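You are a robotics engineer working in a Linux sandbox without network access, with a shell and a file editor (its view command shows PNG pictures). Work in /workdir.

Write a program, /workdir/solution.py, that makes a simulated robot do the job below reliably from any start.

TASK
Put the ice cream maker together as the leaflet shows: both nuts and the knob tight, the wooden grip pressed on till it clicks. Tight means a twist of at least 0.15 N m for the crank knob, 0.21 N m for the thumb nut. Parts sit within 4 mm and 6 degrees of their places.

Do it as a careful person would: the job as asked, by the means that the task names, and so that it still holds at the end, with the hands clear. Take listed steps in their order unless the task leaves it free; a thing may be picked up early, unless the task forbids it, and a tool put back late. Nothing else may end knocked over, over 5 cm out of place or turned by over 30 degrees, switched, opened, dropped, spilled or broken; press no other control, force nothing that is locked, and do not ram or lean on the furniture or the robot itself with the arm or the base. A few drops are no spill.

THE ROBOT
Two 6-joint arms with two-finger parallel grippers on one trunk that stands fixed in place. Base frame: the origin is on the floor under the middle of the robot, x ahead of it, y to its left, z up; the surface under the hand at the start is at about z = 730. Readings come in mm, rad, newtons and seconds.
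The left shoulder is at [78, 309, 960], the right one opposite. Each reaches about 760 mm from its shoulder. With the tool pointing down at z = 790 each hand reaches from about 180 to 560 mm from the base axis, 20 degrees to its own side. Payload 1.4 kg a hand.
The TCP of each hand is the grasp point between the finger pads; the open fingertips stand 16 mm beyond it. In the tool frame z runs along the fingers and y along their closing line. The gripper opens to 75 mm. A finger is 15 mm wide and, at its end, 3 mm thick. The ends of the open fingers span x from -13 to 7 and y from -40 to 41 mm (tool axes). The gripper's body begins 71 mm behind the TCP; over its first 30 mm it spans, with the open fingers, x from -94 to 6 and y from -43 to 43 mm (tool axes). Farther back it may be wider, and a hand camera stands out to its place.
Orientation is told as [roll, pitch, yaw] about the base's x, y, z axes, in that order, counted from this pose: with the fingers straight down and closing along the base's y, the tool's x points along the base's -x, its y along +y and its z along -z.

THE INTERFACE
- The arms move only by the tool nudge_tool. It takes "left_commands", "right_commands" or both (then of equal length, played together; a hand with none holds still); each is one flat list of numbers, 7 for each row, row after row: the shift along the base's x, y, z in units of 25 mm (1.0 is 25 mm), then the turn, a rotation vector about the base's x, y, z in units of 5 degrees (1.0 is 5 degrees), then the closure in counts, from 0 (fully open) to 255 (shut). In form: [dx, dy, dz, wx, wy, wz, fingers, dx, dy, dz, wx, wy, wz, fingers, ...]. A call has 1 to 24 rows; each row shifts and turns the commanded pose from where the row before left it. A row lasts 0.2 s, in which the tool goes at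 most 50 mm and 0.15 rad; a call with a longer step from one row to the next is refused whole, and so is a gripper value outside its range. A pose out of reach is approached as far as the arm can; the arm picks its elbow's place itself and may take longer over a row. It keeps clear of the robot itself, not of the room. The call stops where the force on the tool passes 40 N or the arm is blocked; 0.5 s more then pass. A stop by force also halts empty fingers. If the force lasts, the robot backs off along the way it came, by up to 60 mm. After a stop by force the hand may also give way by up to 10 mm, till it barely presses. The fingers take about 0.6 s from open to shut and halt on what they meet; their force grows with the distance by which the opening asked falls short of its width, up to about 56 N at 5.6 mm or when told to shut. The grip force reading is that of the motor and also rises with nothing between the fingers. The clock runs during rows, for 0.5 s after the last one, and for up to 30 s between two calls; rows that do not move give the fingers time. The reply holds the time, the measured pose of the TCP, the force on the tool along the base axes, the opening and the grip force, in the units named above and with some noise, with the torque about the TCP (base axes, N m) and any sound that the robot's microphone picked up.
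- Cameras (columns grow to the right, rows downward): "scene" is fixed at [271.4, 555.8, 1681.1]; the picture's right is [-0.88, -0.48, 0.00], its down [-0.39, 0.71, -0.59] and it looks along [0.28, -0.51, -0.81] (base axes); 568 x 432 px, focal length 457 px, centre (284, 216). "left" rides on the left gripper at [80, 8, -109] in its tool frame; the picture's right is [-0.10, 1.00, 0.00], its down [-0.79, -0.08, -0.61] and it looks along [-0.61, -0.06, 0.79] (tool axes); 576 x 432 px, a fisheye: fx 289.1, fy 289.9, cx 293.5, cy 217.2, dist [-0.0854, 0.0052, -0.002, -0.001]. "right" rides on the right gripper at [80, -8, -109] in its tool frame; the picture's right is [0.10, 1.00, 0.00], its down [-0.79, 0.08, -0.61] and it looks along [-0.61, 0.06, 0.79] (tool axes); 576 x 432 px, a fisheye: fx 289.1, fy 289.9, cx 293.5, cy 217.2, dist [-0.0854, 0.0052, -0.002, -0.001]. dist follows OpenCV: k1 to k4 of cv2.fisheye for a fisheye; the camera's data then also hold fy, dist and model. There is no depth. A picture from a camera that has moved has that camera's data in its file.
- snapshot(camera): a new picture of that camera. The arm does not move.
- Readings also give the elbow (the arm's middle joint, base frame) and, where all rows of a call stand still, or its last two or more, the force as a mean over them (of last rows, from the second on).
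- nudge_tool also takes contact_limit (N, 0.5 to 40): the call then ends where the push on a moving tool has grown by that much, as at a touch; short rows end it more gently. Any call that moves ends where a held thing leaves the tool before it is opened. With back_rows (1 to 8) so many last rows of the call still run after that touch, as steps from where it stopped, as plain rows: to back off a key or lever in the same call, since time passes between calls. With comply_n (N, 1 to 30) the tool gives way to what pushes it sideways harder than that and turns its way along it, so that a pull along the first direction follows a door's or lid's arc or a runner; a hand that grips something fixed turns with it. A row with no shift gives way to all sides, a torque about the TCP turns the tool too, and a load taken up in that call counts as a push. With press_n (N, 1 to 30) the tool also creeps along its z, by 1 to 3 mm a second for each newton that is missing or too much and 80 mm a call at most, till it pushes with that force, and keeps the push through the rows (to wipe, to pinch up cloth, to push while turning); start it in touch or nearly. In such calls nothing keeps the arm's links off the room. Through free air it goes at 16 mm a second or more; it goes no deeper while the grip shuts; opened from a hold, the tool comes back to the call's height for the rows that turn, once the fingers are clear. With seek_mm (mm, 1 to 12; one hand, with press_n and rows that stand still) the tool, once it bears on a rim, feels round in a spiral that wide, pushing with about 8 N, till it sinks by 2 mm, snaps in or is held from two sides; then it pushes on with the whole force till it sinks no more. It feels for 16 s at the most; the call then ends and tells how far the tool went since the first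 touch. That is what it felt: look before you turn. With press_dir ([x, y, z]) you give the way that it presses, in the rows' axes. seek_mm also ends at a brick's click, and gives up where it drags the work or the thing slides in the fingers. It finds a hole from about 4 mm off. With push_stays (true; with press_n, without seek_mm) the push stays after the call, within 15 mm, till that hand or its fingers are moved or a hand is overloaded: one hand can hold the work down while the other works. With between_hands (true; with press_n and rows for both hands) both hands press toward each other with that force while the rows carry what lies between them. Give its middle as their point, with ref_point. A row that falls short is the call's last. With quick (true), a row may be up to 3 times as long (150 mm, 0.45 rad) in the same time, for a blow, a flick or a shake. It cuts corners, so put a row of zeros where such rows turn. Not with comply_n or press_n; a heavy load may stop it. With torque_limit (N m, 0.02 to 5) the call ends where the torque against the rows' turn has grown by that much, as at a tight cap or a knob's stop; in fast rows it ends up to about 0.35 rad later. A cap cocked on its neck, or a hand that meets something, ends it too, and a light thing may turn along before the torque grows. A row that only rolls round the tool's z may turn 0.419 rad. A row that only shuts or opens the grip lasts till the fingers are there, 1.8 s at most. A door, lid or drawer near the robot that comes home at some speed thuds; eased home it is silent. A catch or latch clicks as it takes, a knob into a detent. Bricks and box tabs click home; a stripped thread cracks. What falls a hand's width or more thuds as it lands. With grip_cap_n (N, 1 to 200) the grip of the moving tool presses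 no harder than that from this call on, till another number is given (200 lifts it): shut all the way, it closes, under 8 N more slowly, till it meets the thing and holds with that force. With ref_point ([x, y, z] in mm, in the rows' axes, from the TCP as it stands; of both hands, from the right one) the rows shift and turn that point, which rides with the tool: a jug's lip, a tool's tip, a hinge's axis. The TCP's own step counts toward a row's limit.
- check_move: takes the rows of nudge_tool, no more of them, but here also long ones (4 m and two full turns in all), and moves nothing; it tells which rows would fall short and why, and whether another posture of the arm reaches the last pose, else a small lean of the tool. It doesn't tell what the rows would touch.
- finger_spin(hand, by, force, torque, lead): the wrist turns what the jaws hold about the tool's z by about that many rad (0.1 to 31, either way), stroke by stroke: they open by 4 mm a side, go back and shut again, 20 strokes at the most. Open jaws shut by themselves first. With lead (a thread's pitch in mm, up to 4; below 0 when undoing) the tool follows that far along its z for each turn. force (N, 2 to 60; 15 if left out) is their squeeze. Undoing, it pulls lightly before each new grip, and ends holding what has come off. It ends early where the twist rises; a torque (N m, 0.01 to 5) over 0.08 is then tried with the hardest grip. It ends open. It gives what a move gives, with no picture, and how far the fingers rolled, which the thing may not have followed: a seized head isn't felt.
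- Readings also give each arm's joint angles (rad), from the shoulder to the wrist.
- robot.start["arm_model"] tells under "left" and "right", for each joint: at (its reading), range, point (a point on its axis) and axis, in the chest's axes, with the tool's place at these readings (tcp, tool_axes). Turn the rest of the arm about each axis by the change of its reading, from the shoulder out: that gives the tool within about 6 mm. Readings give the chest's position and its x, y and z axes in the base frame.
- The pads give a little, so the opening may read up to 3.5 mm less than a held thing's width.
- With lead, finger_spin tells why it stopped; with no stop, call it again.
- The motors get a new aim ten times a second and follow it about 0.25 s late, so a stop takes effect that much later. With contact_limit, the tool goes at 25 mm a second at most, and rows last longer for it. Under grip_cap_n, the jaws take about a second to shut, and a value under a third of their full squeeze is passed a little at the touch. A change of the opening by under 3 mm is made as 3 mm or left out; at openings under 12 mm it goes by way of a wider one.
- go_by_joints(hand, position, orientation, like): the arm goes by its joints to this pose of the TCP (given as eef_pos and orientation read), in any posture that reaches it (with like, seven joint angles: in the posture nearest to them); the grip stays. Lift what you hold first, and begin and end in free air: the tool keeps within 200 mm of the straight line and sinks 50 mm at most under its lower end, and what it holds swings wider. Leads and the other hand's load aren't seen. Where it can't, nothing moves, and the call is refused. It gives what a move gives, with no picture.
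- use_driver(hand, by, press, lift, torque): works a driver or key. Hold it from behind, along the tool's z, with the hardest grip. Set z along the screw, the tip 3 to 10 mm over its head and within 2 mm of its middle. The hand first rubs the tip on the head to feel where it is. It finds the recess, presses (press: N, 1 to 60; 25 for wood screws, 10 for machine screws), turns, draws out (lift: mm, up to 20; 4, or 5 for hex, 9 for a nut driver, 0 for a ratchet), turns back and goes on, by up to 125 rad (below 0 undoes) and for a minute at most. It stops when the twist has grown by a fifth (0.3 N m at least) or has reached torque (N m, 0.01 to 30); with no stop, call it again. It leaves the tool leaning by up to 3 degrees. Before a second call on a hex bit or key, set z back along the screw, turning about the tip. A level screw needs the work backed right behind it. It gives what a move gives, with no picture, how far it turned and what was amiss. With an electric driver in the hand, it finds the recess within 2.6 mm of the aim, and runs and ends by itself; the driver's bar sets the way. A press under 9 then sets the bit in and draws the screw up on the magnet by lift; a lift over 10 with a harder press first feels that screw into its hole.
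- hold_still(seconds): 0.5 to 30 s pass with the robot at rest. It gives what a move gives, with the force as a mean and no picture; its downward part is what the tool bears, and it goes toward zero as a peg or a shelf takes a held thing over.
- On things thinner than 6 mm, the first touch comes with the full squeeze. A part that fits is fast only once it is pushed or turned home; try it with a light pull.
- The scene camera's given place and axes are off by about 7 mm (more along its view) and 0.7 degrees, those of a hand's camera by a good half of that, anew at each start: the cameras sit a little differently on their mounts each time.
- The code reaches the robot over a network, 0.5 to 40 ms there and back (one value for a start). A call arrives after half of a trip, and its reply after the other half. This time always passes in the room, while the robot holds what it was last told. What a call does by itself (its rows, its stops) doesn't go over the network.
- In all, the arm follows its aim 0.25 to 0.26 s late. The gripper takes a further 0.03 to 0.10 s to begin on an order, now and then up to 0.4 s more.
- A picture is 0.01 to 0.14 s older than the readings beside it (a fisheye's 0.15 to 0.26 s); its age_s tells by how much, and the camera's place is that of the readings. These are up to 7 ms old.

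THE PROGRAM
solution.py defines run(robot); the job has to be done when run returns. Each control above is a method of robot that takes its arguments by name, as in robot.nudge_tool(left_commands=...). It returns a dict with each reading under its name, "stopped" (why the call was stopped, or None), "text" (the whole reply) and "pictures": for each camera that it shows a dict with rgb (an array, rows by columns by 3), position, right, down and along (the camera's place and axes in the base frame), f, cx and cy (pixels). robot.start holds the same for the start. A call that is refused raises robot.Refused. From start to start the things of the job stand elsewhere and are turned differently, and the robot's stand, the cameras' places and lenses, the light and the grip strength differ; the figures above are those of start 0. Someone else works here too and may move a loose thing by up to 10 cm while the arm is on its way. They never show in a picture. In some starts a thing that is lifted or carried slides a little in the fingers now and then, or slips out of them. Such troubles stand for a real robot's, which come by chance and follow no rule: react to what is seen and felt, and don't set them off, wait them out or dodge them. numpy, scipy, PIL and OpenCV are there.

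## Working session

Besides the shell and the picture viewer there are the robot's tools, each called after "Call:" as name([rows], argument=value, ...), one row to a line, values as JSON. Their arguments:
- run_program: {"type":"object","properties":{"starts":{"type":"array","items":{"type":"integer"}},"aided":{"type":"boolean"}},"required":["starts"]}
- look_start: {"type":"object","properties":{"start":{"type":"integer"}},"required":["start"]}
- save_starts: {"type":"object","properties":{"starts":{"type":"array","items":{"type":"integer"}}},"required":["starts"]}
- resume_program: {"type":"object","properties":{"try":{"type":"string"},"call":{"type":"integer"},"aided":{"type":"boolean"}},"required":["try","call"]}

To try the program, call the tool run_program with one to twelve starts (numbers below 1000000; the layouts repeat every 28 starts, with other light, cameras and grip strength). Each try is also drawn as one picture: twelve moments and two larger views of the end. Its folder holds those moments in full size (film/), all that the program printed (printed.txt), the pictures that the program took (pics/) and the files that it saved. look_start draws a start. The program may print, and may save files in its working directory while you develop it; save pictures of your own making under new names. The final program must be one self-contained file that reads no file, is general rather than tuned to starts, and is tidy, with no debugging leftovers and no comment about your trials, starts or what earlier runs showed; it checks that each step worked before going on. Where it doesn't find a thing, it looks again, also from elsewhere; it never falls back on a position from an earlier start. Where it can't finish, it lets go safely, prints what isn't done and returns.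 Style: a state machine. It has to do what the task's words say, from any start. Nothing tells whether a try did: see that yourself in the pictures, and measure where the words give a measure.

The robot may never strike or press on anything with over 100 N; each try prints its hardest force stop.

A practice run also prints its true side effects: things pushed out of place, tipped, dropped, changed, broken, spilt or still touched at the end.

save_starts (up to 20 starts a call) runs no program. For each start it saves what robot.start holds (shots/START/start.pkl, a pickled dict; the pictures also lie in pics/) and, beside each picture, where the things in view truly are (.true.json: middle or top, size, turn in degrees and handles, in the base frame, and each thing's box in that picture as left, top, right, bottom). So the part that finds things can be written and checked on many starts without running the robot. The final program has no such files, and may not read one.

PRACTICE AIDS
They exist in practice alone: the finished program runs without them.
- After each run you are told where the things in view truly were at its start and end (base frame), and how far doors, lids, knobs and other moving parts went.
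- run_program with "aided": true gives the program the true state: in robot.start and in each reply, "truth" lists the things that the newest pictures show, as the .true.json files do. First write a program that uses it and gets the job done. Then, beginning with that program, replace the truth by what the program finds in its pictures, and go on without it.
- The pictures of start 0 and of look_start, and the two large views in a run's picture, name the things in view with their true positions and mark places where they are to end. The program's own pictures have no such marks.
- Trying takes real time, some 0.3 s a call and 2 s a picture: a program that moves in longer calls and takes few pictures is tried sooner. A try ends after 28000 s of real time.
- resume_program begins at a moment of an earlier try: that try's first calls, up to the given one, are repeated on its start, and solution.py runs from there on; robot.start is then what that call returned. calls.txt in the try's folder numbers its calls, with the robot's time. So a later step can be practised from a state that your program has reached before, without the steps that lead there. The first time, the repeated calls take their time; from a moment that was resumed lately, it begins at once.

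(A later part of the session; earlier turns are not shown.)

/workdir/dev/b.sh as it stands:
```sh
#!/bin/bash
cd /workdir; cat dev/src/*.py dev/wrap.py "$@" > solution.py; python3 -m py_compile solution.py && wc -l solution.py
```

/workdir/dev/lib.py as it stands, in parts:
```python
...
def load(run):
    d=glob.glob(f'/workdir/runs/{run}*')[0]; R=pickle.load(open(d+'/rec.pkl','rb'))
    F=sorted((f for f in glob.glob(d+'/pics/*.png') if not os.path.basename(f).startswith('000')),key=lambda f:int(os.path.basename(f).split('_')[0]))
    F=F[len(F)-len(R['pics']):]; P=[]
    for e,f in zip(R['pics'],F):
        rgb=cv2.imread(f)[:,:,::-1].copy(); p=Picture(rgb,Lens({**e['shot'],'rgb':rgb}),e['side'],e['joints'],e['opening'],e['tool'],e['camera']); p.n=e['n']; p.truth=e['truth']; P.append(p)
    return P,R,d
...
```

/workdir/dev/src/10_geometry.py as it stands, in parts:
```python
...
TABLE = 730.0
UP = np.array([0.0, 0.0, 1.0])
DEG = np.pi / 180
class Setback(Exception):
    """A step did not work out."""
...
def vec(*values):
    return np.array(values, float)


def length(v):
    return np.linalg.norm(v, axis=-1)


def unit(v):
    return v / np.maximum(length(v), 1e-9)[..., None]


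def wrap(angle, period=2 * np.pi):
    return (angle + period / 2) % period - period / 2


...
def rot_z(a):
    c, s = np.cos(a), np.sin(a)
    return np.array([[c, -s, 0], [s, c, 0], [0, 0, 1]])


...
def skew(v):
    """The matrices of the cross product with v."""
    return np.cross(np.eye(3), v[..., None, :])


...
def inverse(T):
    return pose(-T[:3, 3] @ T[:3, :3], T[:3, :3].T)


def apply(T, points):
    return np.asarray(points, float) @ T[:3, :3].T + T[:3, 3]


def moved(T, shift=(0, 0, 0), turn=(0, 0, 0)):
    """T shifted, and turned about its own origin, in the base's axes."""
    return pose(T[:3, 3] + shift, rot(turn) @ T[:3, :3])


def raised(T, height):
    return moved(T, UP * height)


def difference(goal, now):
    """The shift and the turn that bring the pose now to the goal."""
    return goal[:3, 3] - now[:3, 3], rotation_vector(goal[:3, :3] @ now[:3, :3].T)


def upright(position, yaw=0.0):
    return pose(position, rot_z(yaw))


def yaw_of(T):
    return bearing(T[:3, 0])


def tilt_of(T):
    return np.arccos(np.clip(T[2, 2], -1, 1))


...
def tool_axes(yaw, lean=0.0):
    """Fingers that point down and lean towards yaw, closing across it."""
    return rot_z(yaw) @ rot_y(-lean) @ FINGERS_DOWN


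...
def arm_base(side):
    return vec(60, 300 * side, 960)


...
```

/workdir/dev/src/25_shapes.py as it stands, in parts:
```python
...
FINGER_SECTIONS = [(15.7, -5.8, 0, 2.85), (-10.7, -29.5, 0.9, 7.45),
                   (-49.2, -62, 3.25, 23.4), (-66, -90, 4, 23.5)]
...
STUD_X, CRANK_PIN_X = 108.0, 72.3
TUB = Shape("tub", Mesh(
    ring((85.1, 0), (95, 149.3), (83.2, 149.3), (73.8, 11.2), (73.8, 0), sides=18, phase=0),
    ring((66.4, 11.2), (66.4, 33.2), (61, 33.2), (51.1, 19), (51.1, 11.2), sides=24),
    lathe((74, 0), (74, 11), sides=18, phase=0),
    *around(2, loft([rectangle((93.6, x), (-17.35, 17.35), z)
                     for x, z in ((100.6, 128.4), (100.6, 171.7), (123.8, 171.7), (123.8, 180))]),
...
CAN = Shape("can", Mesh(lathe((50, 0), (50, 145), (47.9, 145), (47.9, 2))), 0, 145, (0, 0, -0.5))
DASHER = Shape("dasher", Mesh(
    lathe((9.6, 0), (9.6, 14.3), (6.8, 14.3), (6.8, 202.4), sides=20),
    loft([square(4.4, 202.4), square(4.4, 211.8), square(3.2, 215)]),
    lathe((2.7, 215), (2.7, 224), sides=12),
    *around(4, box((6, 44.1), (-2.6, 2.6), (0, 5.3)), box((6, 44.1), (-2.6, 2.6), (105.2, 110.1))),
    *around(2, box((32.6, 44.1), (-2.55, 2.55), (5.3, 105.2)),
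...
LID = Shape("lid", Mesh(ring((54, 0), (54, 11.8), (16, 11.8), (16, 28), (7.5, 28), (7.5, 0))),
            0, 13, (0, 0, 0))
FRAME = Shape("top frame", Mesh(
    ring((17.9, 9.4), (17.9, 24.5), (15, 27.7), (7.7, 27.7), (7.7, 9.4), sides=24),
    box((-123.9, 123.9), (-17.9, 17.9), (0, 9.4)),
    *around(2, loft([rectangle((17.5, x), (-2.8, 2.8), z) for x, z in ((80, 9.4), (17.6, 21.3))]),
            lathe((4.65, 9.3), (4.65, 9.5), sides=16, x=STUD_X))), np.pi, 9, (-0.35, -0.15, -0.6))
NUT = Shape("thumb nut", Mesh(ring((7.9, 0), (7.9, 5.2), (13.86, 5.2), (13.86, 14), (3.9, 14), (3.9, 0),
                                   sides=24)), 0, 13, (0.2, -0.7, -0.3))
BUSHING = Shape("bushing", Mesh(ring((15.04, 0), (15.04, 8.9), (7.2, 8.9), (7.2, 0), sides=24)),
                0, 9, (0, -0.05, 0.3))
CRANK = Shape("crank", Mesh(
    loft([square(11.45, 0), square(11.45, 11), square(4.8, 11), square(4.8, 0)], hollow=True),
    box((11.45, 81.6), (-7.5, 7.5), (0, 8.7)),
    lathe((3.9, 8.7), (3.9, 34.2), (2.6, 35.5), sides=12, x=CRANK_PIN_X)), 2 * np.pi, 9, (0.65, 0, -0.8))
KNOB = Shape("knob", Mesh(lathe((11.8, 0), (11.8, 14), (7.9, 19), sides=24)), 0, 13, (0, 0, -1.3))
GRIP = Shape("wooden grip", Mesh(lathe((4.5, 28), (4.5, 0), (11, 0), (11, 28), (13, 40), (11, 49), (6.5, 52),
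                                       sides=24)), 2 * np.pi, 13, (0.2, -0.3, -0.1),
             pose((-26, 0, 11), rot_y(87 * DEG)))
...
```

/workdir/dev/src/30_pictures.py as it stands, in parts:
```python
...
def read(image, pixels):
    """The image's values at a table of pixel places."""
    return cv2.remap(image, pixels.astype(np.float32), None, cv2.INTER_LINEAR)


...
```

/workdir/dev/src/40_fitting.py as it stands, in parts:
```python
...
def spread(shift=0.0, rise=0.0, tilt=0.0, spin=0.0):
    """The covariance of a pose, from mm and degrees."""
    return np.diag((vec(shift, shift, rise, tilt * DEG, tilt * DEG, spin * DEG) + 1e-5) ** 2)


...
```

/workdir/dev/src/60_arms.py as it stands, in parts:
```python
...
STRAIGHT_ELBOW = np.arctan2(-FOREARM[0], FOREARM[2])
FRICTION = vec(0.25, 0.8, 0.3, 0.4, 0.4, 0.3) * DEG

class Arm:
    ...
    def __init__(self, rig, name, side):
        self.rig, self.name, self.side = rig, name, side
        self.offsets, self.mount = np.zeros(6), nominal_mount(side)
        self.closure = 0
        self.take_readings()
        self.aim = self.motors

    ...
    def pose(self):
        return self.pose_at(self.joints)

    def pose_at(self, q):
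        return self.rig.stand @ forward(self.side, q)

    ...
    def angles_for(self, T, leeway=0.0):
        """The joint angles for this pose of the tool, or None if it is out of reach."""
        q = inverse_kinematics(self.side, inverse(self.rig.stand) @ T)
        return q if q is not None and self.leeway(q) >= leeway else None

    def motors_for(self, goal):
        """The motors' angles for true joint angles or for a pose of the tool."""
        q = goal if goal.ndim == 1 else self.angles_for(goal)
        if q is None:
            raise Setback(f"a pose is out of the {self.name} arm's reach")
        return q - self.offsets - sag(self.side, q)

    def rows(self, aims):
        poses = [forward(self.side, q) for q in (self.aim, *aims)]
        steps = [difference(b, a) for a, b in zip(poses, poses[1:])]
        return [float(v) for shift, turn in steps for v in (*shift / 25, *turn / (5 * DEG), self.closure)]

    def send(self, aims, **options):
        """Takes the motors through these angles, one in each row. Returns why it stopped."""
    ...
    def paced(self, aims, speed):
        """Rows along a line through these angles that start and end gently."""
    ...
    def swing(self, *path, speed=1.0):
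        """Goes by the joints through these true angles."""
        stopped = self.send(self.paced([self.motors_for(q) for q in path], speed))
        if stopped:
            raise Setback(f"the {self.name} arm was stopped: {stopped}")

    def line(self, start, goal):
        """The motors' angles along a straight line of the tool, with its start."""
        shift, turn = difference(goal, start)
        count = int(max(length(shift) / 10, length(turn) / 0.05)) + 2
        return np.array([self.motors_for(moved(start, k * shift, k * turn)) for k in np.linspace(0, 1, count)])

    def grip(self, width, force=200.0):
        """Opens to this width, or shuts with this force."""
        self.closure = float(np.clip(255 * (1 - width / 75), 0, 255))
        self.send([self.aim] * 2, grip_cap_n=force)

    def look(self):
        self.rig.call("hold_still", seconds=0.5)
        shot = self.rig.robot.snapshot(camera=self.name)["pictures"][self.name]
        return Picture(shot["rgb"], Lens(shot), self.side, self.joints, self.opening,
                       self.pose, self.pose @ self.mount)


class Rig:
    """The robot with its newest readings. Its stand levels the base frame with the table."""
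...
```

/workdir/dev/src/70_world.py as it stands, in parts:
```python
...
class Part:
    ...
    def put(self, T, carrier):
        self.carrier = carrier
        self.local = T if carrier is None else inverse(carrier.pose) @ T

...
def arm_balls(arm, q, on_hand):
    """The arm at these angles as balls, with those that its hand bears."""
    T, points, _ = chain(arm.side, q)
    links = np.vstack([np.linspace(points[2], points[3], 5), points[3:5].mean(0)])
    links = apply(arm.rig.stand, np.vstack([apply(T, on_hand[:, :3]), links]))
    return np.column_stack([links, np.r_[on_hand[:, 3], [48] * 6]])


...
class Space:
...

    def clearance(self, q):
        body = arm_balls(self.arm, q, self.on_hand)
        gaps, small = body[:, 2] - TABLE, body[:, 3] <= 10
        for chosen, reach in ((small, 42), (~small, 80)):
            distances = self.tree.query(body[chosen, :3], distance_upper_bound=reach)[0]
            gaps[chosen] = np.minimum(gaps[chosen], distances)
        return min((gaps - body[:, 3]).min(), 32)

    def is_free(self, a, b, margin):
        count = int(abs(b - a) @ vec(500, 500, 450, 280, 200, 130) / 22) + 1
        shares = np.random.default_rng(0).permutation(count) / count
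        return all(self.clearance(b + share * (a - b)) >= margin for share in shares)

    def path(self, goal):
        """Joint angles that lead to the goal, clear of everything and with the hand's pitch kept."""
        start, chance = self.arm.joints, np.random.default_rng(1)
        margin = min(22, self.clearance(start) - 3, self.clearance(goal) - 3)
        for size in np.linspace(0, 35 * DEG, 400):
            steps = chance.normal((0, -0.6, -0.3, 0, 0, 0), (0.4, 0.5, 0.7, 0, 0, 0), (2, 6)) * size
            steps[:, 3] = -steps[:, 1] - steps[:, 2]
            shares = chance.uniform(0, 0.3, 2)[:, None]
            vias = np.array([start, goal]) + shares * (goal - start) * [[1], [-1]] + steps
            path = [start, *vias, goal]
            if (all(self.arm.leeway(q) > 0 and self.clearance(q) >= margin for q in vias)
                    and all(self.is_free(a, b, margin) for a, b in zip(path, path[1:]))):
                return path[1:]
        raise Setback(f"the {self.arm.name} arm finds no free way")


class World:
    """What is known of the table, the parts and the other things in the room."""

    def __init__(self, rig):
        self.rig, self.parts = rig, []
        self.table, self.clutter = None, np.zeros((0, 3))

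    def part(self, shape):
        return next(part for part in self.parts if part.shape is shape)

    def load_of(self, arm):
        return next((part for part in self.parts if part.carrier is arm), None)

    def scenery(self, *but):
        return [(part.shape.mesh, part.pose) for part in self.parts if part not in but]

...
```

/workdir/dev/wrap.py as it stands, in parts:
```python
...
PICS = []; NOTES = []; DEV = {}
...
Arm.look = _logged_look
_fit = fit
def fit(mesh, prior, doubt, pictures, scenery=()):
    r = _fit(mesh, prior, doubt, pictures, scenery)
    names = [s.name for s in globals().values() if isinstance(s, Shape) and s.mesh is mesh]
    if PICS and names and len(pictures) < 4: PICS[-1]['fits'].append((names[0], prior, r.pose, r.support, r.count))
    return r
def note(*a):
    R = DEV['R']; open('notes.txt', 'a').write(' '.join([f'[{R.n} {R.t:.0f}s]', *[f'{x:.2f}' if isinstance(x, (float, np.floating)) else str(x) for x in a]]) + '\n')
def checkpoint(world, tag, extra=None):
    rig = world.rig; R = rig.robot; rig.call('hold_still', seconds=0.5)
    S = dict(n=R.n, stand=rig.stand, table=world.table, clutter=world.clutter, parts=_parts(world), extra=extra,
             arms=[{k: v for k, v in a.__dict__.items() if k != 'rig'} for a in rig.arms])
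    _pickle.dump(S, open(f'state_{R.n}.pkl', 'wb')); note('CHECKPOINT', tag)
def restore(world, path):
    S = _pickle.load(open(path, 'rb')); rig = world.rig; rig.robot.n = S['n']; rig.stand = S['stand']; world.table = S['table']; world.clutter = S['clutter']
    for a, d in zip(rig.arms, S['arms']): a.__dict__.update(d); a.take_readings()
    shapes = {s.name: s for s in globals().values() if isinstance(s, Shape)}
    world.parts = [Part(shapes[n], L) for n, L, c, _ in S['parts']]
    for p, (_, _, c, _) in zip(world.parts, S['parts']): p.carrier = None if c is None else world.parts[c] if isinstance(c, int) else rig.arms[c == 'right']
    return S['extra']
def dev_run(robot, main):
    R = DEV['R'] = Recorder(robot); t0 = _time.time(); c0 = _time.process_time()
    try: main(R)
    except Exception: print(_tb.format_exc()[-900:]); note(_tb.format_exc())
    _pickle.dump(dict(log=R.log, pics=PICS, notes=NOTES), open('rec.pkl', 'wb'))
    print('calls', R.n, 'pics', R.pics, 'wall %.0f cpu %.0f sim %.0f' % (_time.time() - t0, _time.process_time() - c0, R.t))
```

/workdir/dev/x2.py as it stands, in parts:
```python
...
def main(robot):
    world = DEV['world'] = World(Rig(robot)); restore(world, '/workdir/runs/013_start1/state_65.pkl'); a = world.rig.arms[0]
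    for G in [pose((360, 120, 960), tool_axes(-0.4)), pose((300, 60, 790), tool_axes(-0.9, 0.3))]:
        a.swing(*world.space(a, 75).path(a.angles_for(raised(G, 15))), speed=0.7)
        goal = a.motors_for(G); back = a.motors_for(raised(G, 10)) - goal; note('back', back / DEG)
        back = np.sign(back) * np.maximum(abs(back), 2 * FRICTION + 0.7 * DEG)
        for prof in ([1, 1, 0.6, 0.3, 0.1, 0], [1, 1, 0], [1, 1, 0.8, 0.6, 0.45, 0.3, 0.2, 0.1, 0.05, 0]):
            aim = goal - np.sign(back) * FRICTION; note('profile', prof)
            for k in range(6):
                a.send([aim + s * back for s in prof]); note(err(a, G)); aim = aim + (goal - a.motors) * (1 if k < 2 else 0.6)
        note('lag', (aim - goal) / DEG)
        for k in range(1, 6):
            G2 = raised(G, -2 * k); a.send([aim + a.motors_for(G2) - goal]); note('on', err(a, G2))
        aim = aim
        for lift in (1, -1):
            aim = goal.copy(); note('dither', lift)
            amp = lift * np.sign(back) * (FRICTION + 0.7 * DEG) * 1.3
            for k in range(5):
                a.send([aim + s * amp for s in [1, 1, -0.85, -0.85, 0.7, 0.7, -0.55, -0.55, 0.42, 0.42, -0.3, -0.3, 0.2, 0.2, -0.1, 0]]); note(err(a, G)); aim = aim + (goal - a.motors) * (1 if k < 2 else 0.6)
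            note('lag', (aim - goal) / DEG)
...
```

```bash
cd /workdir/dev; python3 - <<'E'
s=open('src/60_arms.py').read()
s=s.replace("FRICTION = vec(0.25, 0.8, 0.3, 0.4, 0.4, 0.3) * DEG","FRICTION = vec(0.25, 0.8, 0.5, 0.55, 0.5, 0.3) * DEG")
s=s.replace("        self.closure = 0\n","        self.closure, self.trim = 0, np.zeros(6)\n")
old=s[s.index("    def line(self, start, goal):"):s.index("    def grip(self")]
new='''    def aims_along(self, *poses):
        """Aims along straight lines of the tool, each ahead of its joint by the friction."""
        start = self.pose
        path, slack = [self.motors], self.motors - self.motors_for(self.joints)
        for a, b in zip((start, *poses), poses):
            shift, turn = difference(b, a)
            count = int(max(length(shift) / 8, length(turn) / 0.05)) + 1
            path += [self.motors_for(moved(a, k * shift, k * turn)) + slack for k in np.linspace(0, 1, count + 1)[1:]]
        path = np.array(path)
        ahead = np.tanh((path[1:] - path[np.maximum(np.arange(len(path) - 1) - 1, 0)]) / (0.15 * DEG))
        return path[1:] + self.trim + FRICTION * ahead

    def glide(self, *poses, speed=0.25, **options):
        """Takes the tool along straight lines through these poses. Returns why it stopped."""
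        return self.send(self.paced(self.aims_along(*poses), speed), **options)

    def settle(self, T, within, tries=6, speed=0.25):
        """Takes the tool to this pose through free air, and corrects till it is this near."""
        for _ in range(tries):
            stopped = self.glide(T, speed=speed)
            if stopped:
                raise Setback(f"the {self.name} hand was stopped: {stopped}")
            self.trim = np.clip(self.trim + 0.5 * (self.angles_for(T, -1) - self.joints), -4 * DEG, 4 * DEG)
            shift, turn = difference(T, self.pose)
            if length(shift * (1, 1, 0.6)) < within and length(turn) < within * 0.7 * DEG:
                return

'''
s=s.replace(old,new)
open('src/60_arms.py','w').write(s)
s=open('src/70_world.py').read()
old=s[s.index("    def clearance(self, q):"):s.index("    def is_free(")]
new='''    def clearance(self, q):
        """The gap to the nearest thing. Fingers and load may come down to the table."""
        body = arm_balls(self.arm, q, self.on_hand)
        gaps = body[:, 2] - TABLE
        gaps[(body[:, 3] < 5) & (gaps > 2)] += 20
        for chosen, reach in ((body[:, 3] <= 10, 42), (body[:, 3] > 10, 80)):
            distances = self.tree.query(body[chosen, :3], distance_upper_bound=reach)[0]
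            gaps[chosen] = np.minimum(gaps[chosen], distances)
        return min((gaps - body[:, 3]).min(), 32)

    def station(self, choices):
        """Of these rows of tool poses, the one that suits the arm best: its cost and its index."""
        ranked, best = [], (np.inf, None)
        for index, poses in enumerate(choices):
            angles = list(itertools.takewhile(lambda q: q is not None, (
                self.arm.angles_for(T, 2 * DEG) for T in poses)))
            if len(angles) == len(poses):
                tight = max(0, 1 - min(map(self.arm.leeway, angles)) / (14 * DEG))
                ranked.append((2 * tight ** 2 + 0.2 * angles[0][5] ** 2, index, angles))
        for cost, index, angles in sorted(ranked):
            if cost >= best[0]:
                break
            gap = min(map(self.clearance, angles))
            if gap > 0:
                best = min(best, (cost + 3 * max(0, 1 - gap / 15) ** 2, index))
        return best

'''
s=s.replace(old,new)
s=s.replace('''        count = int(abs(b - a) @ vec(500, 500, 450, 280, 200, 130) / 22) + 1
        shares = np.random.default_rng(0).permutation(count) / count
        return all(self.clearance(b + share * (a - b)) >= margin for share in shares)''','''        count = int(abs(b - a) @ vec(500, 500, 450, 280, 200, 130) / 22) + 1
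        between = b + np.random.default_rng(0).permutation(count)[:, None] / count * (a - b)
        return all(self.clearance(q) >= margin and self.lowest(q) > self.floor for q in between)

    def lowest(self, q):
        return apply(self.arm.pose_at(q), self.on_hand[:, :3])[:, 2].min()''')
s=s.replace('''        margin = min(22, self.clearance(start) - 3, self.clearance(goal) - 3)
''','''        margin = min(22, self.clearance(start) - 3, self.clearance(goal) - 3)
        self.floor = min(TABLE + 40, self.lowest(start) - 3, self.lowest(goal) - 3)
''')
open('src/70_world.py','w').write(s)
E
cat > src/75_plans.py <<'E'


# ------------------------------------------------------------------- plans

FINGERTIP = FINGER_SECTIONS[0][0]


def pinch(point, depth, yaw, lean):
    """The tool's pose with its fingertips this far past the point."""
    return pose(point, tool_axes(yaw * DEG, lean * DEG)) @ pose((0, 0, depth - FINGERTIP))


@dataclass(eq=False)
class Handling:
    """How a shape is taken, and where it goes.

    The grasps are tool poses in the part's frame, the best first; they hold after
    each turn by grasp_period too. The seat is a place in the host's frame. The part
    goes down onto it by travel, and fits there after each turn by seat_period.
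    """
    grasps: list
    grasp_period: float
    width: float
    force: float
    host: Shape
    seat: tuple
    seat_period: float
    travel: float
    lift: float = 45.0

    @property
    def opening(self):
        return min(self.width + 28, 75)


LEANS = (0, 10, 20, 30, 40)
HANDLING = {
    CAN: Handling([pinch((0, 49 * side, 131), 8, 0, lean) for lean in (20, 30, 10, 45, 0, 60) for side in (1, -1)],
                  0, 3, 60, TUB, (0, 0, 12), 0, 140),
    DASHER: Handling([pinch((0, 0, 178), 10, 0, lean) for lean in (30, 20, 45, 60, 75)],
                     0, 13.6, 50, CAN, (0, 0, 2), 0, 143, lift=70),
    LID: Handling([pinch((0, 0, 21), 6, 0, lean) for lean in (20, 30, 10, 40, 0)],
                  0, 32, 40, CAN, (0, 0, 136), 0, 90),
    FRAME: Handling([pinch((0, 0, 18), 6, yaw, lean) for lean in (20, 10, 0, 30, 40) for yaw in (0, 18, -18, 36, -36)],
                    np.pi, 35.8, 55, TUB, (0, 0, 180), np.pi, 58),
    NUT: Handling([pinch((0, 0, 9.5), 6 - lean / 20, 0, lean) for lean in LEANS],
                  0, 27.7, 30, TUB, (STUD_X, 0, 189.4), 0, 11.6),
    BUSHING: Handling([pinch((0, 0, 6), 4 - lean / 20, 0, lean) for lean in (10, 20, 0, 30, 40)],
                      0, 30, 30, DASHER, (0, 0, 193.6), 0, 30.4),
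    CRANK: Handling([pinch((0, 0, 7), 5 - lean / 20, yaw, lean) for lean in (10, 20, 0, 30, 40) for yaw in (0, 180)],
                    2 * np.pi, 22.9, 45, DASHER, (0, 0, 202.4), np.pi / 2, 21.6, lift=55),
    KNOB: Handling([pinch((0, 0, 8.5), 6.5 - lean / 20, 0, lean) for lean in LEANS],
                   0, 23.6, 30, DASHER, (0, 0, 213.4), 0, 10.6),
    GRIP: Handling([inverse(GRIP.rest) @ pinch((-4, 0, 12), 8 - abs(lean) / 20, yaw, lean)
                    for lean in (0, -10, 15, 30, 40) for yaw in (0, 180)],
                   2 * np.pi, 22, 45, CRANK, (CRANK_PIN_X, 0, 8.7), 0, 26.8),
}


def turns(T, period):
    """The pose after each turn about its z by this period, or by small steps if that is 0."""
    return [T @ pose(rotation=rot_z(angle)) for angle in np.arange(0, 6.28, period or 15 * DEG)]


def within_reach(arm, T):
    """The tool's pose, leaning outward as far as it has to for the arm to reach it."""
    axis = unit(np.cross(T[:3, 3] - arm_base(arm.side), UP))
    for lean in np.arange(0, 13, 2) * DEG:
        leaning = moved(T, turn=axis * lean)
        if arm.angles_for(leaning, 3 * DEG) is not None:
            return leaning
    return T


def table_stations(handling, tool):
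    return [raised(tool, handling.lift), raised(tool, 4)]


def seat_stations(arm, handling, tool):
    return [raised(tool, handling.travel + 2), raised(tool, 4), within_reach(arm, raised(tool, handling.travel + 25))]


@dataclass
class Transfer:
    """An arm takes a part with the tool at pick, and lets go of it with the tool at drop."""
    cost: float
    arm: Arm
    pick: np.ndarray
    drop: np.ndarray


def picks_of(world, part, T):
    """For each arm and grasp that can take the part from this pose: cost, arm, grasp and tool pose."""
    handling, picks = HANDLING[part.shape], []
    for arm in world.rig.arms:
        space = world.space(arm, handling.opening, but=[part], alone=True)
        for rank, grasp in enumerate(handling.grasps):
            tools = [turned @ grasp for turned in turns(T, handling.grasp_period)]
            cost, index = space.station([table_stations(handling, tool) for tool in tools])
            if index is not None:
                picks.append((cost + rank / len(handling.grasps), arm, grasp, tools[index]))
    return sorted(picks, key=lambda pick: pick[0])


def plan_fitting(world, part, T, seat):
    """The best transfer of the part from the pose T to its seat, or None."""
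    handling, best = HANDLING[part.shape], None
    spaces = {arm: world.space(arm, handling.width + 10, but=[part], alone=True) for arm in world.rig.arms}
    for cost, arm, grasp, pick in picks_of(world, part, T):
        if best and cost >= best.cost:
            break
        if part.shape in (NUT, KNOB) and grasp is not handling.grasps[0]:
            continue
        tools = [turned @ grasp for turned in turns(seat, handling.seat_period)]
        more, index = spaces[arm].station([seat_stations(arm, handling, tool) for tool in tools])
        if index is not None and (not best or cost + more < best.cost):
            best = Transfer(cost + more, arm, pick, tools[index])
    return best
E
cat > t.py <<'E'
from lib import *
exec(open('wrap.py').read().split('def dev_run')[0].split('def note')[0].replace('_fit = fit','_fit = fit\nif 0:').replace('def fit(mesh','  pass\ndef fit_(mesh'))
E
cat >> lib.py <<'E'
class _Rb:
    Refused=RuntimeError
    def __init__(s,start): s.start=start; s.n=0
def world_at(run,n):
    d=glob.glob(f'/workdir/runs/{run}*')[0]; R=pickle.load(open(d+'/rec.pkl','rb'))
    e=[l[3] for l in R['log'] if l[0]<=n and 'left_eef_pos' in l[3]][-1]
    w=World(Rig(_Rb(e))); g=dict(globals()); src=open('/workdir/dev/wrap.py').read(); g['_pickle']=pickle
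    exec(src[src.index('def restore'):src.index('def dev_run')],g); g['restore'](w,f'{d}/state_{n}.pkl'); return w
E
cat > t.py <<'E'
from lib import *
w=world_at('013_start1',65)
for p in list(w.parts[1:]):
    h=HANDLING[p.shape]; t0=time.time(); seat=w.part(h.host).pose@pose(h.seat)
    if p is w.parts[6]: seat=w.part(TUB).pose@pose((-108,0,189.4))
    t=plan_fitting(w,p,p.pose,seat); d=lambda a,T:(a.angles_for(T)/DEG).round()
    print(p.shape.name,'%.1fs'%(time.time()-t0),t and (round(t.cost,2),t.arm.name,d(t.arm,t.pick),d(t.arm,t.drop),round(180-tilt_of(t.drop)/DEG)))
    p.put(seat,None)
E
python3 t.py
```

```text
can 0.6s (np.float64(0.03), 'left', array([-26.,  23., 105.,  33.,  93.,   6.]), array([  5.,   8., 121.,  34.,  97.,  20.]), 20)
dasher 0.2s (np.float64(0.6), 'left', array([-11.,  54.,  63.,   4.,  86.,  -2.]), array([ 11., -18., 154., -14.,  87.,  -1.]), 60)
lid 0.2s (np.float64(1.18), 'left', array([-45.,  43., 110., -13.,  91.,  -1.]), array([ 16.,  -6., 135.,  13., 100.,  13.]), 40)
top frame 0.1s (np.float64(1.99), 'left', array([ 40.,  81.,  33.,  28.,  78., -13.]), array([  1.,  -1., 122.,  33.,  59., -44.]), 40)
thumb nut 0.1s None
thumb nut 0.1s (np.float64(2.62), 'left', array([53., 63., 65., 53., 89., -6.]), array([ 32.,  33.,  74.,  75.,  89., -42.]), 0)
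bushing 0.1s (np.float64(2.45), 'left', array([61., 67., 63., 10., 89.,  1.]), array([ 16., -10., 127.,  25., 100.,  13.]), 40)
crank 0.1s (np.float64(3.1), 'left', array([ 44.,  49., 101.,  -8.,  80., -11.]), array([ 16., -10., 125.,  27., 100.,  13.]), 40)
knob 0.1s None
wooden grip 0.1s (np.float64(0.7), 'right', array([ 34.,  68.,  55.,  58.,  89., -55.]), array([ 73.,  64.,  49., -15., 147.,   7.]), 87)
```

```bash
cd /workdir/dev; python3 - <<'E'
s=open('src/60_arms.py').read()
s=s.replace("self.paced([self.motors_for(q) for q in path], speed)","self.paced([self.motors_for(q) + self.trim for q in path], speed)")
s=s.replace('''    def grip(self, width, force=200.0):
        """Opens to this width, or shuts with this force."""
        self.closure = float(np.clip(255 * (1 - width / 75), 0, 255))
''','''    def ask_width(self, width):
        """The fingers go to this width with the next rows."""
        self.closure = float(np.clip(255 * (1 - width / 75), 0, 255))

    def grip(self, width, force=200.0):
        """Opens to this width, or shuts with this force."""
        self.ask_width(width)
''')
open('src/60_arms.py','w').write(s)
s=open('src/40_fitting.py').read()
s=s.replace('''@dataclass
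class Fit:''','''def play(T, pivot, shifts, turns):
    """The covariance of the pose T from mm along, and degrees about, the axes of the pose pivot."""
    axes, none = pivot[:3, :3], np.zeros((3, 3))
    root = np.block([[axes * shifts, skew(pivot[:3, 3] - T[:3, 3]) @ axes * turns * DEG],
                     [none, axes * turns * DEG]])
    return root @ root.T + spread()


@dataclass
class Fit:''')
open('src/40_fitting.py','w').write(s)
E
cat > src/80_skills.py <<'E'


# ------------------------------------------------------------------ skills

def travel(world, arm, T):
    """Takes the hand through free air to this pose."""
    load, goal = world.load_of(arm), arm.angles_for(T)
    if goal is None:
        raise Setback(f"a pose is out of the {arm.name} arm's reach")
    arm.swing(*world.space(arm, arm.opening, load).path(goal), speed=0.55 if load else 0.9)


def see(world, part, pictures, doubt):
    """Corrects the part's pose from the pictures. Tells whether they show it there."""
    result = fit(part.shape.mesh, part.pose, doubt, pictures, world.scenery(part))
    if result.support < 0.3:
        return False
    part.put(result.pose, part.carrier)
    return True


def see_in_hand(world, part, picture, size=1.0):
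    pivot = part.carrier.pose @ pose((0, 0, 8))
    return see(world, part, [picture], play(part.pose, pivot, size * vec(1.2, 0.6, 1.2), size * vec(1, 1.5, 1)))


def levelled(T):
    return upright(T[:3, 3], yaw_of(T))


def take(world, arm, part, tool):
    handling, shape = HANDLING[part.shape], part.shape
    grasp = inverse(levelled(part.pose @ inverse(shape.rest))) @ tool
    arm.ask_width(75)
    travel(world, arm, raised(tool, handling.lift))
    arm.ask_width(75)
    if not see(world, part, [arm.look()], spread(3, 2, 0.3, 3 * bool(shape.period))):
        raise Setback(f"the {shape.name} is not where it was")
    tool = levelled(part.pose @ inverse(shape.rest)) @ grasp
    arm.ask_width(handling.opening)
    arm.settle(raised(tool, handling.lift - 15), 2.5, 3)
    arm.settle(tool, 1.5, 4)
    arm.grip(0, handling.force)
    note('opening', arm.opening, 'off', inverse(tool)[:3, :3] @ (arm.pose - tool)[:3, 3])
    if abs(arm.opening - handling.width + 1) > 4:
        raise Setback(f"the fingers missed the {shape.name}")
    across = (inverse(arm.pose) @ part.pose @ inverse(part.pose) @ tool)[1, 3]
    part.put(moved(part.pose, -across * arm.pose[:3, 1]), arm)
    seen = see_in_hand(world, part, arm.look())
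    arm.settle(raised(tool, handling.lift), 4, 2)
    seen = see_in_hand(world, part, arm.look())
    if not seen:
        raise Setback(f"the {shape.name} is not in the fingers")


def let_go(world, arm, part, carrier, lift):
    part.put(part.pose, carrier)
    arm.trim = np.zeros(6)
    arm.aim_now = None
    arm.grip(min(arm.opening + 14, 75))
    arm.settle(within_reach(arm, raised(arm.pose, lift)), 6, 1)
E
cat >> wrap.py <<'E'
_see = see
def see(world, part, pictures, doubt):
    T = part.pose; ok = _see(world, part, pictures, doubt); f = PICS[-1]['fits'][-1]; s, t = difference(f[2], T)
    note('see', part.shape.name, 'held' if isinstance(part.carrier, Arm) else '', '%.2f' % f[3], f[4], s.round(1), (t / DEG).round(1)); return ok
TRUE = {'wooden tub': 100.5, 'cream can': 72.5, 'dasher': 112, 'can lid': 14, 'top frame': 14, 'thumb nut': 7, 'white bushing': 4.5, 'crank': 18, 'crank knob': 9.5, 'wooden grip': 26}
def truth_rel(names=None):
    tr = DEV['R'].truth or []; tub = [t for t in tr if t['name'] == 'wooden tub']
    if not tub: return note('no tub in truth')
    T = upright((*tub[0]['centre'][:2], 730), tub[0]['yaw'] * DEG)
    for t in tr:
        c = apply(inverse(T), t['centre'])
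        if t['name'] in TRUE and t['name'] != 'wooden tub' and length(c[:2]) < 130 and (not names or t['name'] in names):
            note('   truth', t['name'], (c - (0, 0, TRUE[t['name']])).round(1), 'yaw', round(t['yaw'] - tub[0]['yaw'], 1), 'tilt', t.get('tilt'), 'tub', tub[0]['centre'][:2])
def mine_rel(world, part):
    T = inverse(world.part(TUB).pose) @ part.pose; c = apply(T, (35 * (part.shape is CRANK), 0, part.shape.mesh.vertices[:, 2].max() / 2)) - (0, 0, part.shape.mesh.vertices[:, 2].max() / 2)
    note('   mine ', part.shape.name, c.round(1), 'yaw', round(yaw_of(T) / DEG, 1), 'tilt', round(tilt_of(T) / DEG, 1))
E
cat > x_common.py <<'E'
def seat_of(world, part):
    h = HANDLING[part.shape]; return levelled(world.part(h.host).pose @ pose(h.seat))
def tool_for(world, arm, part, seat, like):
    """tool pose that puts the held part on the seat, with the yaw nearest to like"""
    h = HANDLING[part.shape]; T = like @ part.local; a = yaw_of(T) - yaw_of(seat)
    a -= wrap(a, h.seat_period) if h.seat_period else 0
    return seat @ pose(rotation=rot_z(a)) @ inverse(part.local)
def fetch(world, part, seat):
    t = plan_fitting(world, part, part.pose, seat); arm = t.arm; h = HANDLING[part.shape]
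    note('plan', part.shape.name, arm.name, t.cost, 'lean', 180 - tilt_of(t.drop) / DEG)
    take(world, arm, part, t.pick)
    travel(world, arm, within_reach(arm, raised(tool_for(world, arm, part, seat, t.drop), h.travel + 25)))
    return arm, t.drop
def look_seat(world, arm, part, size=1.0):
    p = arm.look(); see_in_hand(world, part, p, 0.5)
    see(world, world.part(TUB), [p], size * size * spread(2.5, 2, 0.4, 0.5)); return p
def state(arm, T, tag=''):
    s, t = difference(arm.pose, T); note(tag, 'off', s.round(1), (t / DEG).round(1), 'F', arm.force.round(0), 'w', arm.opening, arm.rig.readings['stopped'] or '', [l for l in arm.rig.readings['text'].split('\n') if 'ound' in l or 'heard' in l])
E
cat > x2.py <<'E'
def main(robot):
    world = DEV['world'] = World(Rig(robot)); restore(world, '/workdir/runs/013_start1/state_65.pkl')
    part = world.part(CAN); h = HANDLING[CAN]
    arm, drop = fetch(world, part, seat_of(world, part))
    for z in (h.travel + 25, 90, 35):
        arm.settle(raised(tool_for(world, arm, part, seat_of(world, part), drop), z), 2, 3)
        look_seat(world, arm, part); mine_rel(world, part); truth_rel()
    T = tool_for(world, arm, part, seat_of(world, part), drop); arm.settle(raised(T, 28), 2, 3); state(arm, T)
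    for z in (8, 2, -4):
        arm.glide(raised(T, z)); state(arm, T, z)
    look_seat(world, arm, part); mine_rel(world, part); truth_rel()
    let_go(world, arm, part, world.part(TUB), 50)
    p = arm.look(); see(world, world.part(TUB), [p], spread(2, 2, 0.3, 0.5)); see(world, part, [p], spread(1, 2, 0.3)); mine_rel(world, part); truth_rel()
    checkpoint(world, 'can')
    part = world.part(DASHER); h = HANDLING[DASHER]
    arm, drop = fetch(world, part, seat_of(world, part))
    for z in (h.travel + 25, h.travel + 8):
        arm.settle(raised(tool_for(world, arm, part, seat_of(world, part), drop), z), 1.5, 3)
        p = look_seat(world, arm, part); see(world, world.part(CAN), [p], spread(0.7, 0.3, 0.2)); mine_rel(world, part); truth_rel(['dasher'])
    checkpoint(world, 'dasher hover', drop)
    T = tool_for(world, arm, part, seat_of(world, part), drop)
    for z in (120, 80, 40, 20, 10, 4, -2, -6):
        arm.glide(raised(T, z)); state(arm, T, z)
    look_seat(world, arm, part); mine_rel(world, part); truth_rel()
    let_go(world, arm, part, world.part(TUB), 70)
    p = arm.look(); see(world, world.part(TUB), [p], spread(2, 2, 0.3, 0.5)); see(world, part, [p], spread(1, 2, 0.6, 3)); mine_rel(world, part); truth_rel()
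    checkpoint(world, 'dasher')
def run(robot): dev_run(robot, main)
E
cat > n.sh <<'E'
#!/bin/bash
cd /workdir; d=$(ls -d runs/${1:-}* | tail -1); cat $d/notes.txt | sed 's/ [0-9]*s\]/]/; s/\[ /[/g; s/ \]/]/g' | tr -s ' ' | tail -${2:-200}
E
chmod +x n.sh; ./b.sh dev/x_common.py dev/x2.py
```

```text
1450 solution.py
```

Call:
resume_program(try="013_start1", call=65, aided=true)

```text
start 1: the program ran to its end; ended at 101 s after 12 calls; force stops 0; side effects: ice can is still touched; picture: runs/016_start1/film.png
truly, at the start (base frame, mm): wooden tub middle [386.0, 239.0, 830.0], turned -88.0 degrees; cream can middle [428.0, 446.0, 802.0], turned 165.0 degrees; dasher middle [706.0, 438.0, 842.0], turned -7.0 degrees; can lid middle [394.0, 655.0, 744.0], turned -6.0 degrees; top frame middle [541.0, -122.0, 744.0], turned 87.0 degrees; white bushing middle [368.0, -225.0, 734.0], turned -146.0 degrees; crank middle [403.0, -30.0, 748.0], turned 123.0 degrees; thumb nut middle [631.0, 299.0, 737.0], turned 93.0 degrees; thumb nut middle [330.0, -37.0, 737.0], turned -127.0 degrees; crank knob middle [331.0, -170.0, 739.0], turned -72.0 degrees; wooden grip middle [474.0, -43.0, 742.0], turned -89.0 degrees
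truly, at the end (base frame, mm): wooden tub middle [386.0, 239.0, 830.0], turned -88.0 degrees; cream can middle [428.0, 447.0, 845.0], turned 169.0 degrees; dasher middle [706.0, 438.0, 842.0], turned -7.0 degrees; can lid middle [394.0, 655.0, 744.0], turned -6.0 degrees; top frame middle [541.0, -122.0, 744.0], turned 87.0 degrees; white bushing middle [368.0, -225.0, 734.0], turned -146.0 degrees; crank middle [403.0, -30.0, 748.0], turned 123.0 degrees; thumb nut middle [631.0, 299.0, 737.0], turned 93.0 degrees; thumb nut middle [330.0, -37.0, 737.0], turned -127.0 degrees; crank knob middle [331.0, -170.0, 739.0], turned -72.0 degrees; wooden grip middle [474.0, -43.0, 742.0], turned -89.0 degrees
Traceback (most recent call last):
  File "solution.py", line 1385, in dev_run
    try: main(R)
         ~~~~^^^
  File "solution.py", line 1426, in main
    arm, drop = fetch(world, part, seat_of(world, part))
                ~~~~~^^^^^^^^^^^^^^^^^^^^^^^^^^^^^^^^^^^
  File "solution.py", line 1416, in fetch
    travel(world, arm, within_reach(arm, raised(tool_for(world, arm, part, seat, t.drop), h.travel + 25)))
    ~~~~~~^^^^^^^^^^^^^^^^^^^^^^^^^^^^^^^^^^^^^^^^^^^^^^^^^^^^^^^^^^^^^^^^^^^^^^^^^^^^^^^^^^^^^^^^^^^^^^^^
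  File "solution.py", line 1281, in travel
    arm.swing(*world.space(arm, arm.opening, load).path(goal), speed=0.55 if load else 0.9)
               ~~~~~~~~~~~~~~~~~~~~~~~~~~~~~~~~~~~~~~~~^^^^^^
  File "solution.py", line 1082, in path
    raise Setback(f"the {self.arm.name} arm finds no free way")
<run_path>.Setback: the left arm finds no free way

calls 77 pics 3 wall 18 cpu 3 sim 101
```

```bash
/workdir/dev/n.sh
```

```text
[65] plan can left 0.03 lean 20.00
[68] see can 0.67 468 [0.5 0.9 2.7] [0. -0.1 -0.]
[71] opening 4.00 off [-0.36 -0.19 0.41]
[73] see can held 0.67 411 [4.4 1.5 0.7] [-0.7 -0.6 1.8]
[77] see can held 0.69 411 [0.2 -0.1 0.2] [-0.1 -0.1 0.1]
[77] Traceback (most recent call last):
 File "solution.py", line 1385, in dev_run
 try: main(R)
 ~~~~^^^
 File "solution.py", line 1426, in main
 arm, drop = fetch(world, part, seat_of(world, part))
 ~~~~~^^^^^^^^^^^^^^^^^^^^^^^^^^^^^^^^^^^
 File "solution.py", line 1416, in fetch
 travel(world, arm, within_reach(arm, raised(tool_for(world, arm, part, seat, t.drop), h.travel + 25)))
 ~~~~~~^^^^^^^^^^^^^^^^^^^^^^^^^^^^^^^^^^^^^^^^^^^^^^^^^^^^^^^^^^^^^^^^^^^^^^^^^^^^^^^^^^^^^^^^^^^^^^^^
 File "solution.py", line 1281, in travel
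 arm.swing(*world.space(arm, arm.opening, load).path(goal), speed=0.55 if load else 0.9)
 ~~~~~~~~~~~~~~~~~~~~~~~~~~~~~~~~~~~~~~~~^^^^^^
 File "solution.py", line 1082, in path
 raise Setback(f"the {self.arm.name} arm finds no free way")
<run_path>.Setback: the left arm finds no free way
```

```bash
cd /workdir/dev; python3 - <<'E'
s=open('src/70_world.py').read()
old=s[s.index("    def path(self, goal):"):s.index("class World:")]
new='''    def path(self, goal):
        """Joint angles that lead to the goal by way of a pose above each end, clear of everything."""
        arm, start, chance = self.arm, self.arm.joints, np.random.default_rng(1)
        margin = min(22, self.clearance(start) - 3, self.clearance(goal) - 3)
        floor = min(TABLE + 40, self.lowest(start) - 3, self.lowest(goal) - 3)
        top = max(arm.pose[2, 3], arm.pose_at(goal)[2, 3])

        def above(q, size):
            T = arm.pose_at(q)
            shift = chance.normal(0, 70 * size, 3) + 60 * size * unit(arm_base(arm.side) - T[:3, 3])
            shift[2] = max(0, (top - T[2, 3]) * chance.uniform(0, 2) + chance.uniform(-40, 120) * size)
            shift[2] = min(shift[2], top + 120 * size - T[2, 3]) * (size > 0)
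            via = arm.angles_for(arm.within_reach(moved(T, shift)))
            return via if via is not None and self.is_free(q, via, margin, floor) else None

        firsts, lasts = [], []
        for size in np.linspace(0, 1, 150) ** 0.7:
            for end, vias, others in ((start, firsts, lasts), (goal, lasts, firsts)):
                via = above(end, size)
                if via is None:
                    continue
                vias.append(via)
                for other in others[:-7:-1] + others[:1]:
                    if self.is_free(via, other, margin, floor):
                        return [via, other, goal] if vias is firsts else [other, via, goal]
        raise Setback(f"the {arm.name} arm finds no free way")


'''
s=s.replace(old,new)
s=s.replace("def is_free(self, a, b, margin):","def is_free(self, a, b, margin, floor):").replace("self.lowest(q) > self.floor","self.lowest(q) > floor")
open('src/70_world.py','w').write(s)
s=open('src/75_plans.py').read()
old=s[s.index("def within_reach"):s.index("def table_stations")]
s=s.replace(old,'').replace("within_reach(arm, ","arm.within_reach(")
open('src/75_plans.py','w').write(s)
s=open('src/60_arms.py').read()
s=s.replace('''    def motors_for(self, goal):''','''    def within_reach(self, T):
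        """The tool's pose, leaning outward a little if the arm cannot reach it otherwise."""
        axis = unit(np.cross(T[:3, 3] - arm_base(self.side), UP))
        leaning = (moved(T, turn=axis * lean * DEG) for lean in range(0, 13, 2))
        return next((other for other in leaning if self.angles_for(other, 3 * DEG) is not None), T)

    def motors_for(self, goal):''')
open('src/60_arms.py','w').write(s)
E
sed -i 's/within_reach(arm, /arm.within_reach(/' src/80_skills.py x_common.py; ./b.sh dev/x_common.py dev/x2.py
cat > t.py <<'E'
from lib import *
w=world_at('013_start1',65)
def setq(a,q): a.motors=a.motors_for(q); a.aim=a.motors
for p in list(w.parts[1:]):
    h=HANDLING[p.shape]; seat=w.part(h.host).pose@pose(h.seat)
    if p is w.parts[6]: seat=w.part(TUB).pose@pose((-108,0,189.4))
    t=plan_fitting(w,p,p.pose,seat)
    if t:
        a=t.arm; q0=a.joints; t0=time.time(); P=w.space(a,75).path(a.angles_for(raised(t.pick,h.lift))); t1=time.time()
        setq(a,a.angles_for(t.pick)); p.put(p.pose,a); setq(a,P[-1]); P2=w.space(a,h.width,p).path(a.angles_for(a.within_reach(raised(t.drop,h.travel+25))))
        print(p.shape.name,'%.1f %.1f'%(t1-t0,time.time()-t1),[a.pose_at(q)[:3,3].round() for q in P+P2]); setq(a,q0)
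    p.put(seat,None)
E
python3 t.py | sed 's/array//g; s/\.,/,/g' | tr -d ' '
```

```text
1457 solution.py
can0.33.4[([240,447,1053.]),([405,474,913.]),([405,474,913.]),([412,445,1097.]),([305,263,1089.]),([371,275,1047.])]
dasher0.00.2[([240,447,1053.]),([707,419,980.]),([707,419,980.]),([707,419,980.]),([382,230,1094.]),([382,230,1094.])]
lid0.10.1[([240,447,1053.]),([399,640,803.]),([399,640,803.]),([398,640,1027.]),([381,228,1023.]),([381,228,1023.])]
topframe0.10.2[([240,447,1053.]),([532,-133,801.]),([532,-133,801.]),([532,-133,801.]),([383,234,1020.]),([383,234,1020.])]
thumbnut0.20.1[([239,447,1053.]),([326,-47,899.]),([325,-49,794.]),([324,-46,980.]),([389,121,977.]),([389,121,977.])]
bushing0.20.1[([239,447,1053.]),([355,-229,898.]),([354,-231,792.]),([354,-230,792.]),([378,228,1011.]),([378,228,1011.])]
crank0.30.1[([236,454,1057.]),([413,-60,1031.]),([413,-66,802.]),([412,-64,1015.]),([379,228,1011.]),([379,228,1011.])]
woodengrip0.10.7[([217,-460,1050.]),([469,-62,795.]),([469,-62,795.]),([461,-77,979.]),([363,291,1056.]),([378,299,1031.])]
```

Call:
resume_program(try="013_start1", call=65, aided=true)

```text
start 1: the program ran to its end; ended at 181 s after 74 calls; force stops 0; side effects: none; picture: runs/017_start1/film.png
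truly, at the start (base frame, mm): wooden tub middle [386.0, 239.0, 830.0], turned -88.0 degrees; cream can middle [428.0, 446.0, 802.0], turned 165.0 degrees; dasher middle [706.0, 438.0, 842.0], turned -7.0 degrees; can lid middle [394.0, 655.0, 744.0], turned -6.0 degrees; top frame middle [541.0, -122.0, 744.0], turned 87.0 degrees; white bushing middle [368.0, -225.0, 734.0], turned -146.0 degrees; crank middle [403.0, -30.0, 748.0], turned 123.0 degrees; thumb nut middle [631.0, 299.0, 737.0], turned 93.0 degrees; thumb nut middle [330.0, -37.0, 737.0], turned -127.0 degrees; crank knob middle [331.0, -170.0, 739.0], turned -72.0 degrees; wooden grip middle [474.0, -43.0, 742.0], turned -89.0 degrees
truly, at the end (base frame, mm): wooden tub middle [386.0, 239.0, 831.0], turned -88.0 degrees; cream can middle [387.0, 239.0, 814.0], turned 152.0 degrees; dasher middle [388.0, 238.0, 858.0], turned -26.0 degrees; can lid middle [394.0, 655.0, 744.0], turned -6.0 degrees; top frame middle [541.0, -122.0, 744.0], turned 87.0 degrees; white bushing middle [368.0, -225.0, 734.0], turned -146.0 degrees; crank middle [403.0, -30.0, 748.0], turned 123.0 degrees; thumb nut middle [631.0, 299.0, 737.0], turned 93.0 degrees; thumb nut middle [330.0, -37.0, 737.0], turned -127.0 degrees; crank knob middle [331.0, -170.0, 739.0], turned -72.0 degrees; wooden grip middle [474.0, -43.0, 742.0], turned -89.0 degrees
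truly, parts that move: radio volume knob turns from 0 (shut) to 270 (open) degrees: 0 at the start, 0 to 0 on the way, 0 at the end; radio tuning knob turns from 0 (shut) to 270 (open) degrees: 0 at the start, 0 to 0 on the way, 0 at the end
calls 139 pics 15 wall 111 cpu 6 sim 181
```

```bash
/workdir/dev/n.sh
```

```text
[65] plan can left 0.03 lean 20.00
[68] see can 0.67 468 [0.5 1.1 2.9] [0. -0.1 -0.]
[71] opening 3.70 off [-0.77 -1.1 0.47]
[73] see can held 0.66 414 [3.5 1.6 0.1] [-0.6 -0.3 1.7]
[77] see can held 0.70 414 [0.2 -0.1 0.4] [-0.1 -0.2 0.1]
[83] see can held 0.65 414 [-0.2 0.1 0.1] [0. 0. -0.]
[83] see tub 0.66 276 [-0.1 -0.8 0.7] [-0.2 0. -0.2]
[83] mine can [ 1.2 -0.9 178.2] yaw -102.90 tilt 0.60
[83] truth cream can [-2. 1.1 177.5] yaw 240.00 tilt 0 tub [386.0, 239.0]
[86] see can held 0.67 411 [0. 0.2 0.2] [0.1 -0.1 -0.]
[86] see tub 0.70 296 [-0.3 0.4 0.] [-0. 0.1 0.1]
[86] mine can [ 0.8 0.9 102.9] yaw -103.00 tilt 0.40
[86] truth cream can [-1. -1. 102.5] yaw 240.00 tilt 1 tub [386.0, 239.0]
[89] see can held 0.65 368 [-0.8 -0.1 -0.1] [-0. 0.3 -0.1]
[89] see tub 0.66 282 [0.3 -0.3 0.3] [0.1 -0.2 -0.1]
[89] mine can [-0.5 2. 45.4] yaw -102.90 tilt 0.80
[89] truth cream can [-0. -1. 45.5] yaw 240.00 tilt 1 tub [386.0, 239.0]
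[90] off [0.3 0.2 27.3] [0. 0.1 0.1] F [1. -1. -2.] w 3.70 []
[91] 8 off [-0.8 1. 7.8] [0.1 0.2 0.2] F [-1. 0. -2.] w 3.70 []
[92] 2 off [-0.1 0.3 1.7] [0. -0. 0.] F [2. -0. -1.] w 3.70 []
[93] -4 off [-0.5 -0.1 -0.4] [0. -0.1 -0.1] F [-0. -0. 4.] w 3.70 []
[95] see can held 0.69 320 [0.4 -0.2 0.4] [-0.1 -0.2 -0.1]
[95] see tub 0.65 286 [-0.6 0.6 -0.1] [0. 0.1 0.]
[95] mine can [-0.8 -0.4 12.2] yaw -103.10 tilt 0.30
[95] truth cream can [0. 1. 11.5] yaw 240.00 tilt 0 tub [386.0, 239.0]
[99] see tub 0.70 332 [-0.1 0.7 0.2] [0. 0. 0.1]
[99] see can 0.69 427 [-0.5 0. -0.1] [0. 0.2 0.]
[99] mine can [-0.9 -0.1 12.1] yaw -103.10 tilt 0.10
[99] truth cream can [0. 1. 11.5] yaw 240.00 tilt 0 tub [386.0, 239.0]
[100] CHECKPOINT can
[100] plan dasher left 0.60 lean 60.00
[103] see dasher 0.55 90 [-2.3 0.5 2.9] [0.1 -0. -0.]
[106] opening 13.30 off [-1.12 0.09 -0.33]
[108] see dasher held 0.61 246 [1. 0.7 -0.3] [0. -0.1 -0.4]
[112] see dasher held 0.55 247 [-0.5 0. 0.1] [0. 0.2 0.]
[118] see dasher held 0.58 242 [0.5 -0.1 -0.1] [0. -0.2 0.2]
[118] see tub 0.27 16 [-3.5 -1.2 -1.4] [0.2 -0.3 -0.3]
[118] see can 0.00 0 [0. 0. 0.] [0. 0. -0.]
[118] mine dasher [-0.6 -0. 182.] yaw 62.10 tilt 0.10
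[118] truth dasher [ 0. -0. 182.] yaw 62.00 tilt 0 tub [386.0, 239.0]
[123] see dasher held 0.57 244 [0.1 0. 0.] [0. -0. 0.1]
[123] see tub 0.63 30 [0.2 -0.9 0.6] [0. -0. 0.]
[123] see can 0.00 0 [0. 0. 0.] [-0. -0. -0.]
[123] mine dasher [-0.7 0.5 168.3] yaw 62.00 tilt 0.80
[123] truth dasher [ 0. -0. 169.] yaw 62.00 tilt 0 tub [386.0, 239.0]
[124] CHECKPOINT dasher hover
[125] 120 off [ 0.6 0.3 117.6] [0.1 0.5 -0.] F [0. -1. -0.] w 13.30 []
[126] 80 off [-0.4 -1.2 77.7] [0.1 0.5 -0.3] F [0. -1. -1.] w 13.30 []
[127] 40 off [0.4 0.6 37.4] [0.2 0.7 0.1] F [0. -1. -0.] w 13.30 []
[128] 20 off [0.1 -0.7 18.5] [0.2 0.7 -0.1] F [1. 1. -0.] w 13.30 []
[129] 10 off [1. 0.2 7.8] [0.1 0.4 0.1] F [1. -0. -1.] w 13.30 []
[130] 4 off [0.5 -1. 3.7] [0.1 0.3 -0.1] F [0. 1. -1.] w 13.30 []
[131] -2 off [2.3 0.2 1.] [-0. -0.3 0.1] F [-3. 0. 3.] w 13.30 []
[132] -6 off [4.2 -1.1 1.3] [-0.2 -1.2 -0.1] F [-3. 1. 5.] w 13.30 []
[134] see dasher held 0.57 43 [-0.4 -0.4 -0.] [-0.1 0.1 -0.]
[134] see tub 0.73 215 [0. 0.6 -0.1] [-0. -0. -0.1]
[134] mine dasher [-3. -5.7 15.6] yaw 62.00 tilt 1.00
[134] truth cream can [1. 1. 12.5] yaw 240.00 tilt 0 tub [386.0, 239.0]
[134] truth dasher [1.1 4. 17.] yaw 62.00 tilt 1 tub [386.0, 239.0]
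[138] see tub 0.66 166 [-0.6 -0.1 -0.3] [0. -0. 0.1]
[138] see dasher 0.45 80 [-0.1 -0.4 -1.2] [-0.2 0.1 -1.]
[138] mine dasher [-3. -5.8 14.4] yaw 61.00 tilt 1.00
[138] truth cream can [0. 1. 11.5] yaw 240.00 tilt 0 tub [386.0, 239.0]
[138] truth dasher [1.1 2. 16.] yaw 62.00 tilt 0 tub [386.0, 239.0]
[139] CHECKPOINT dasher
```

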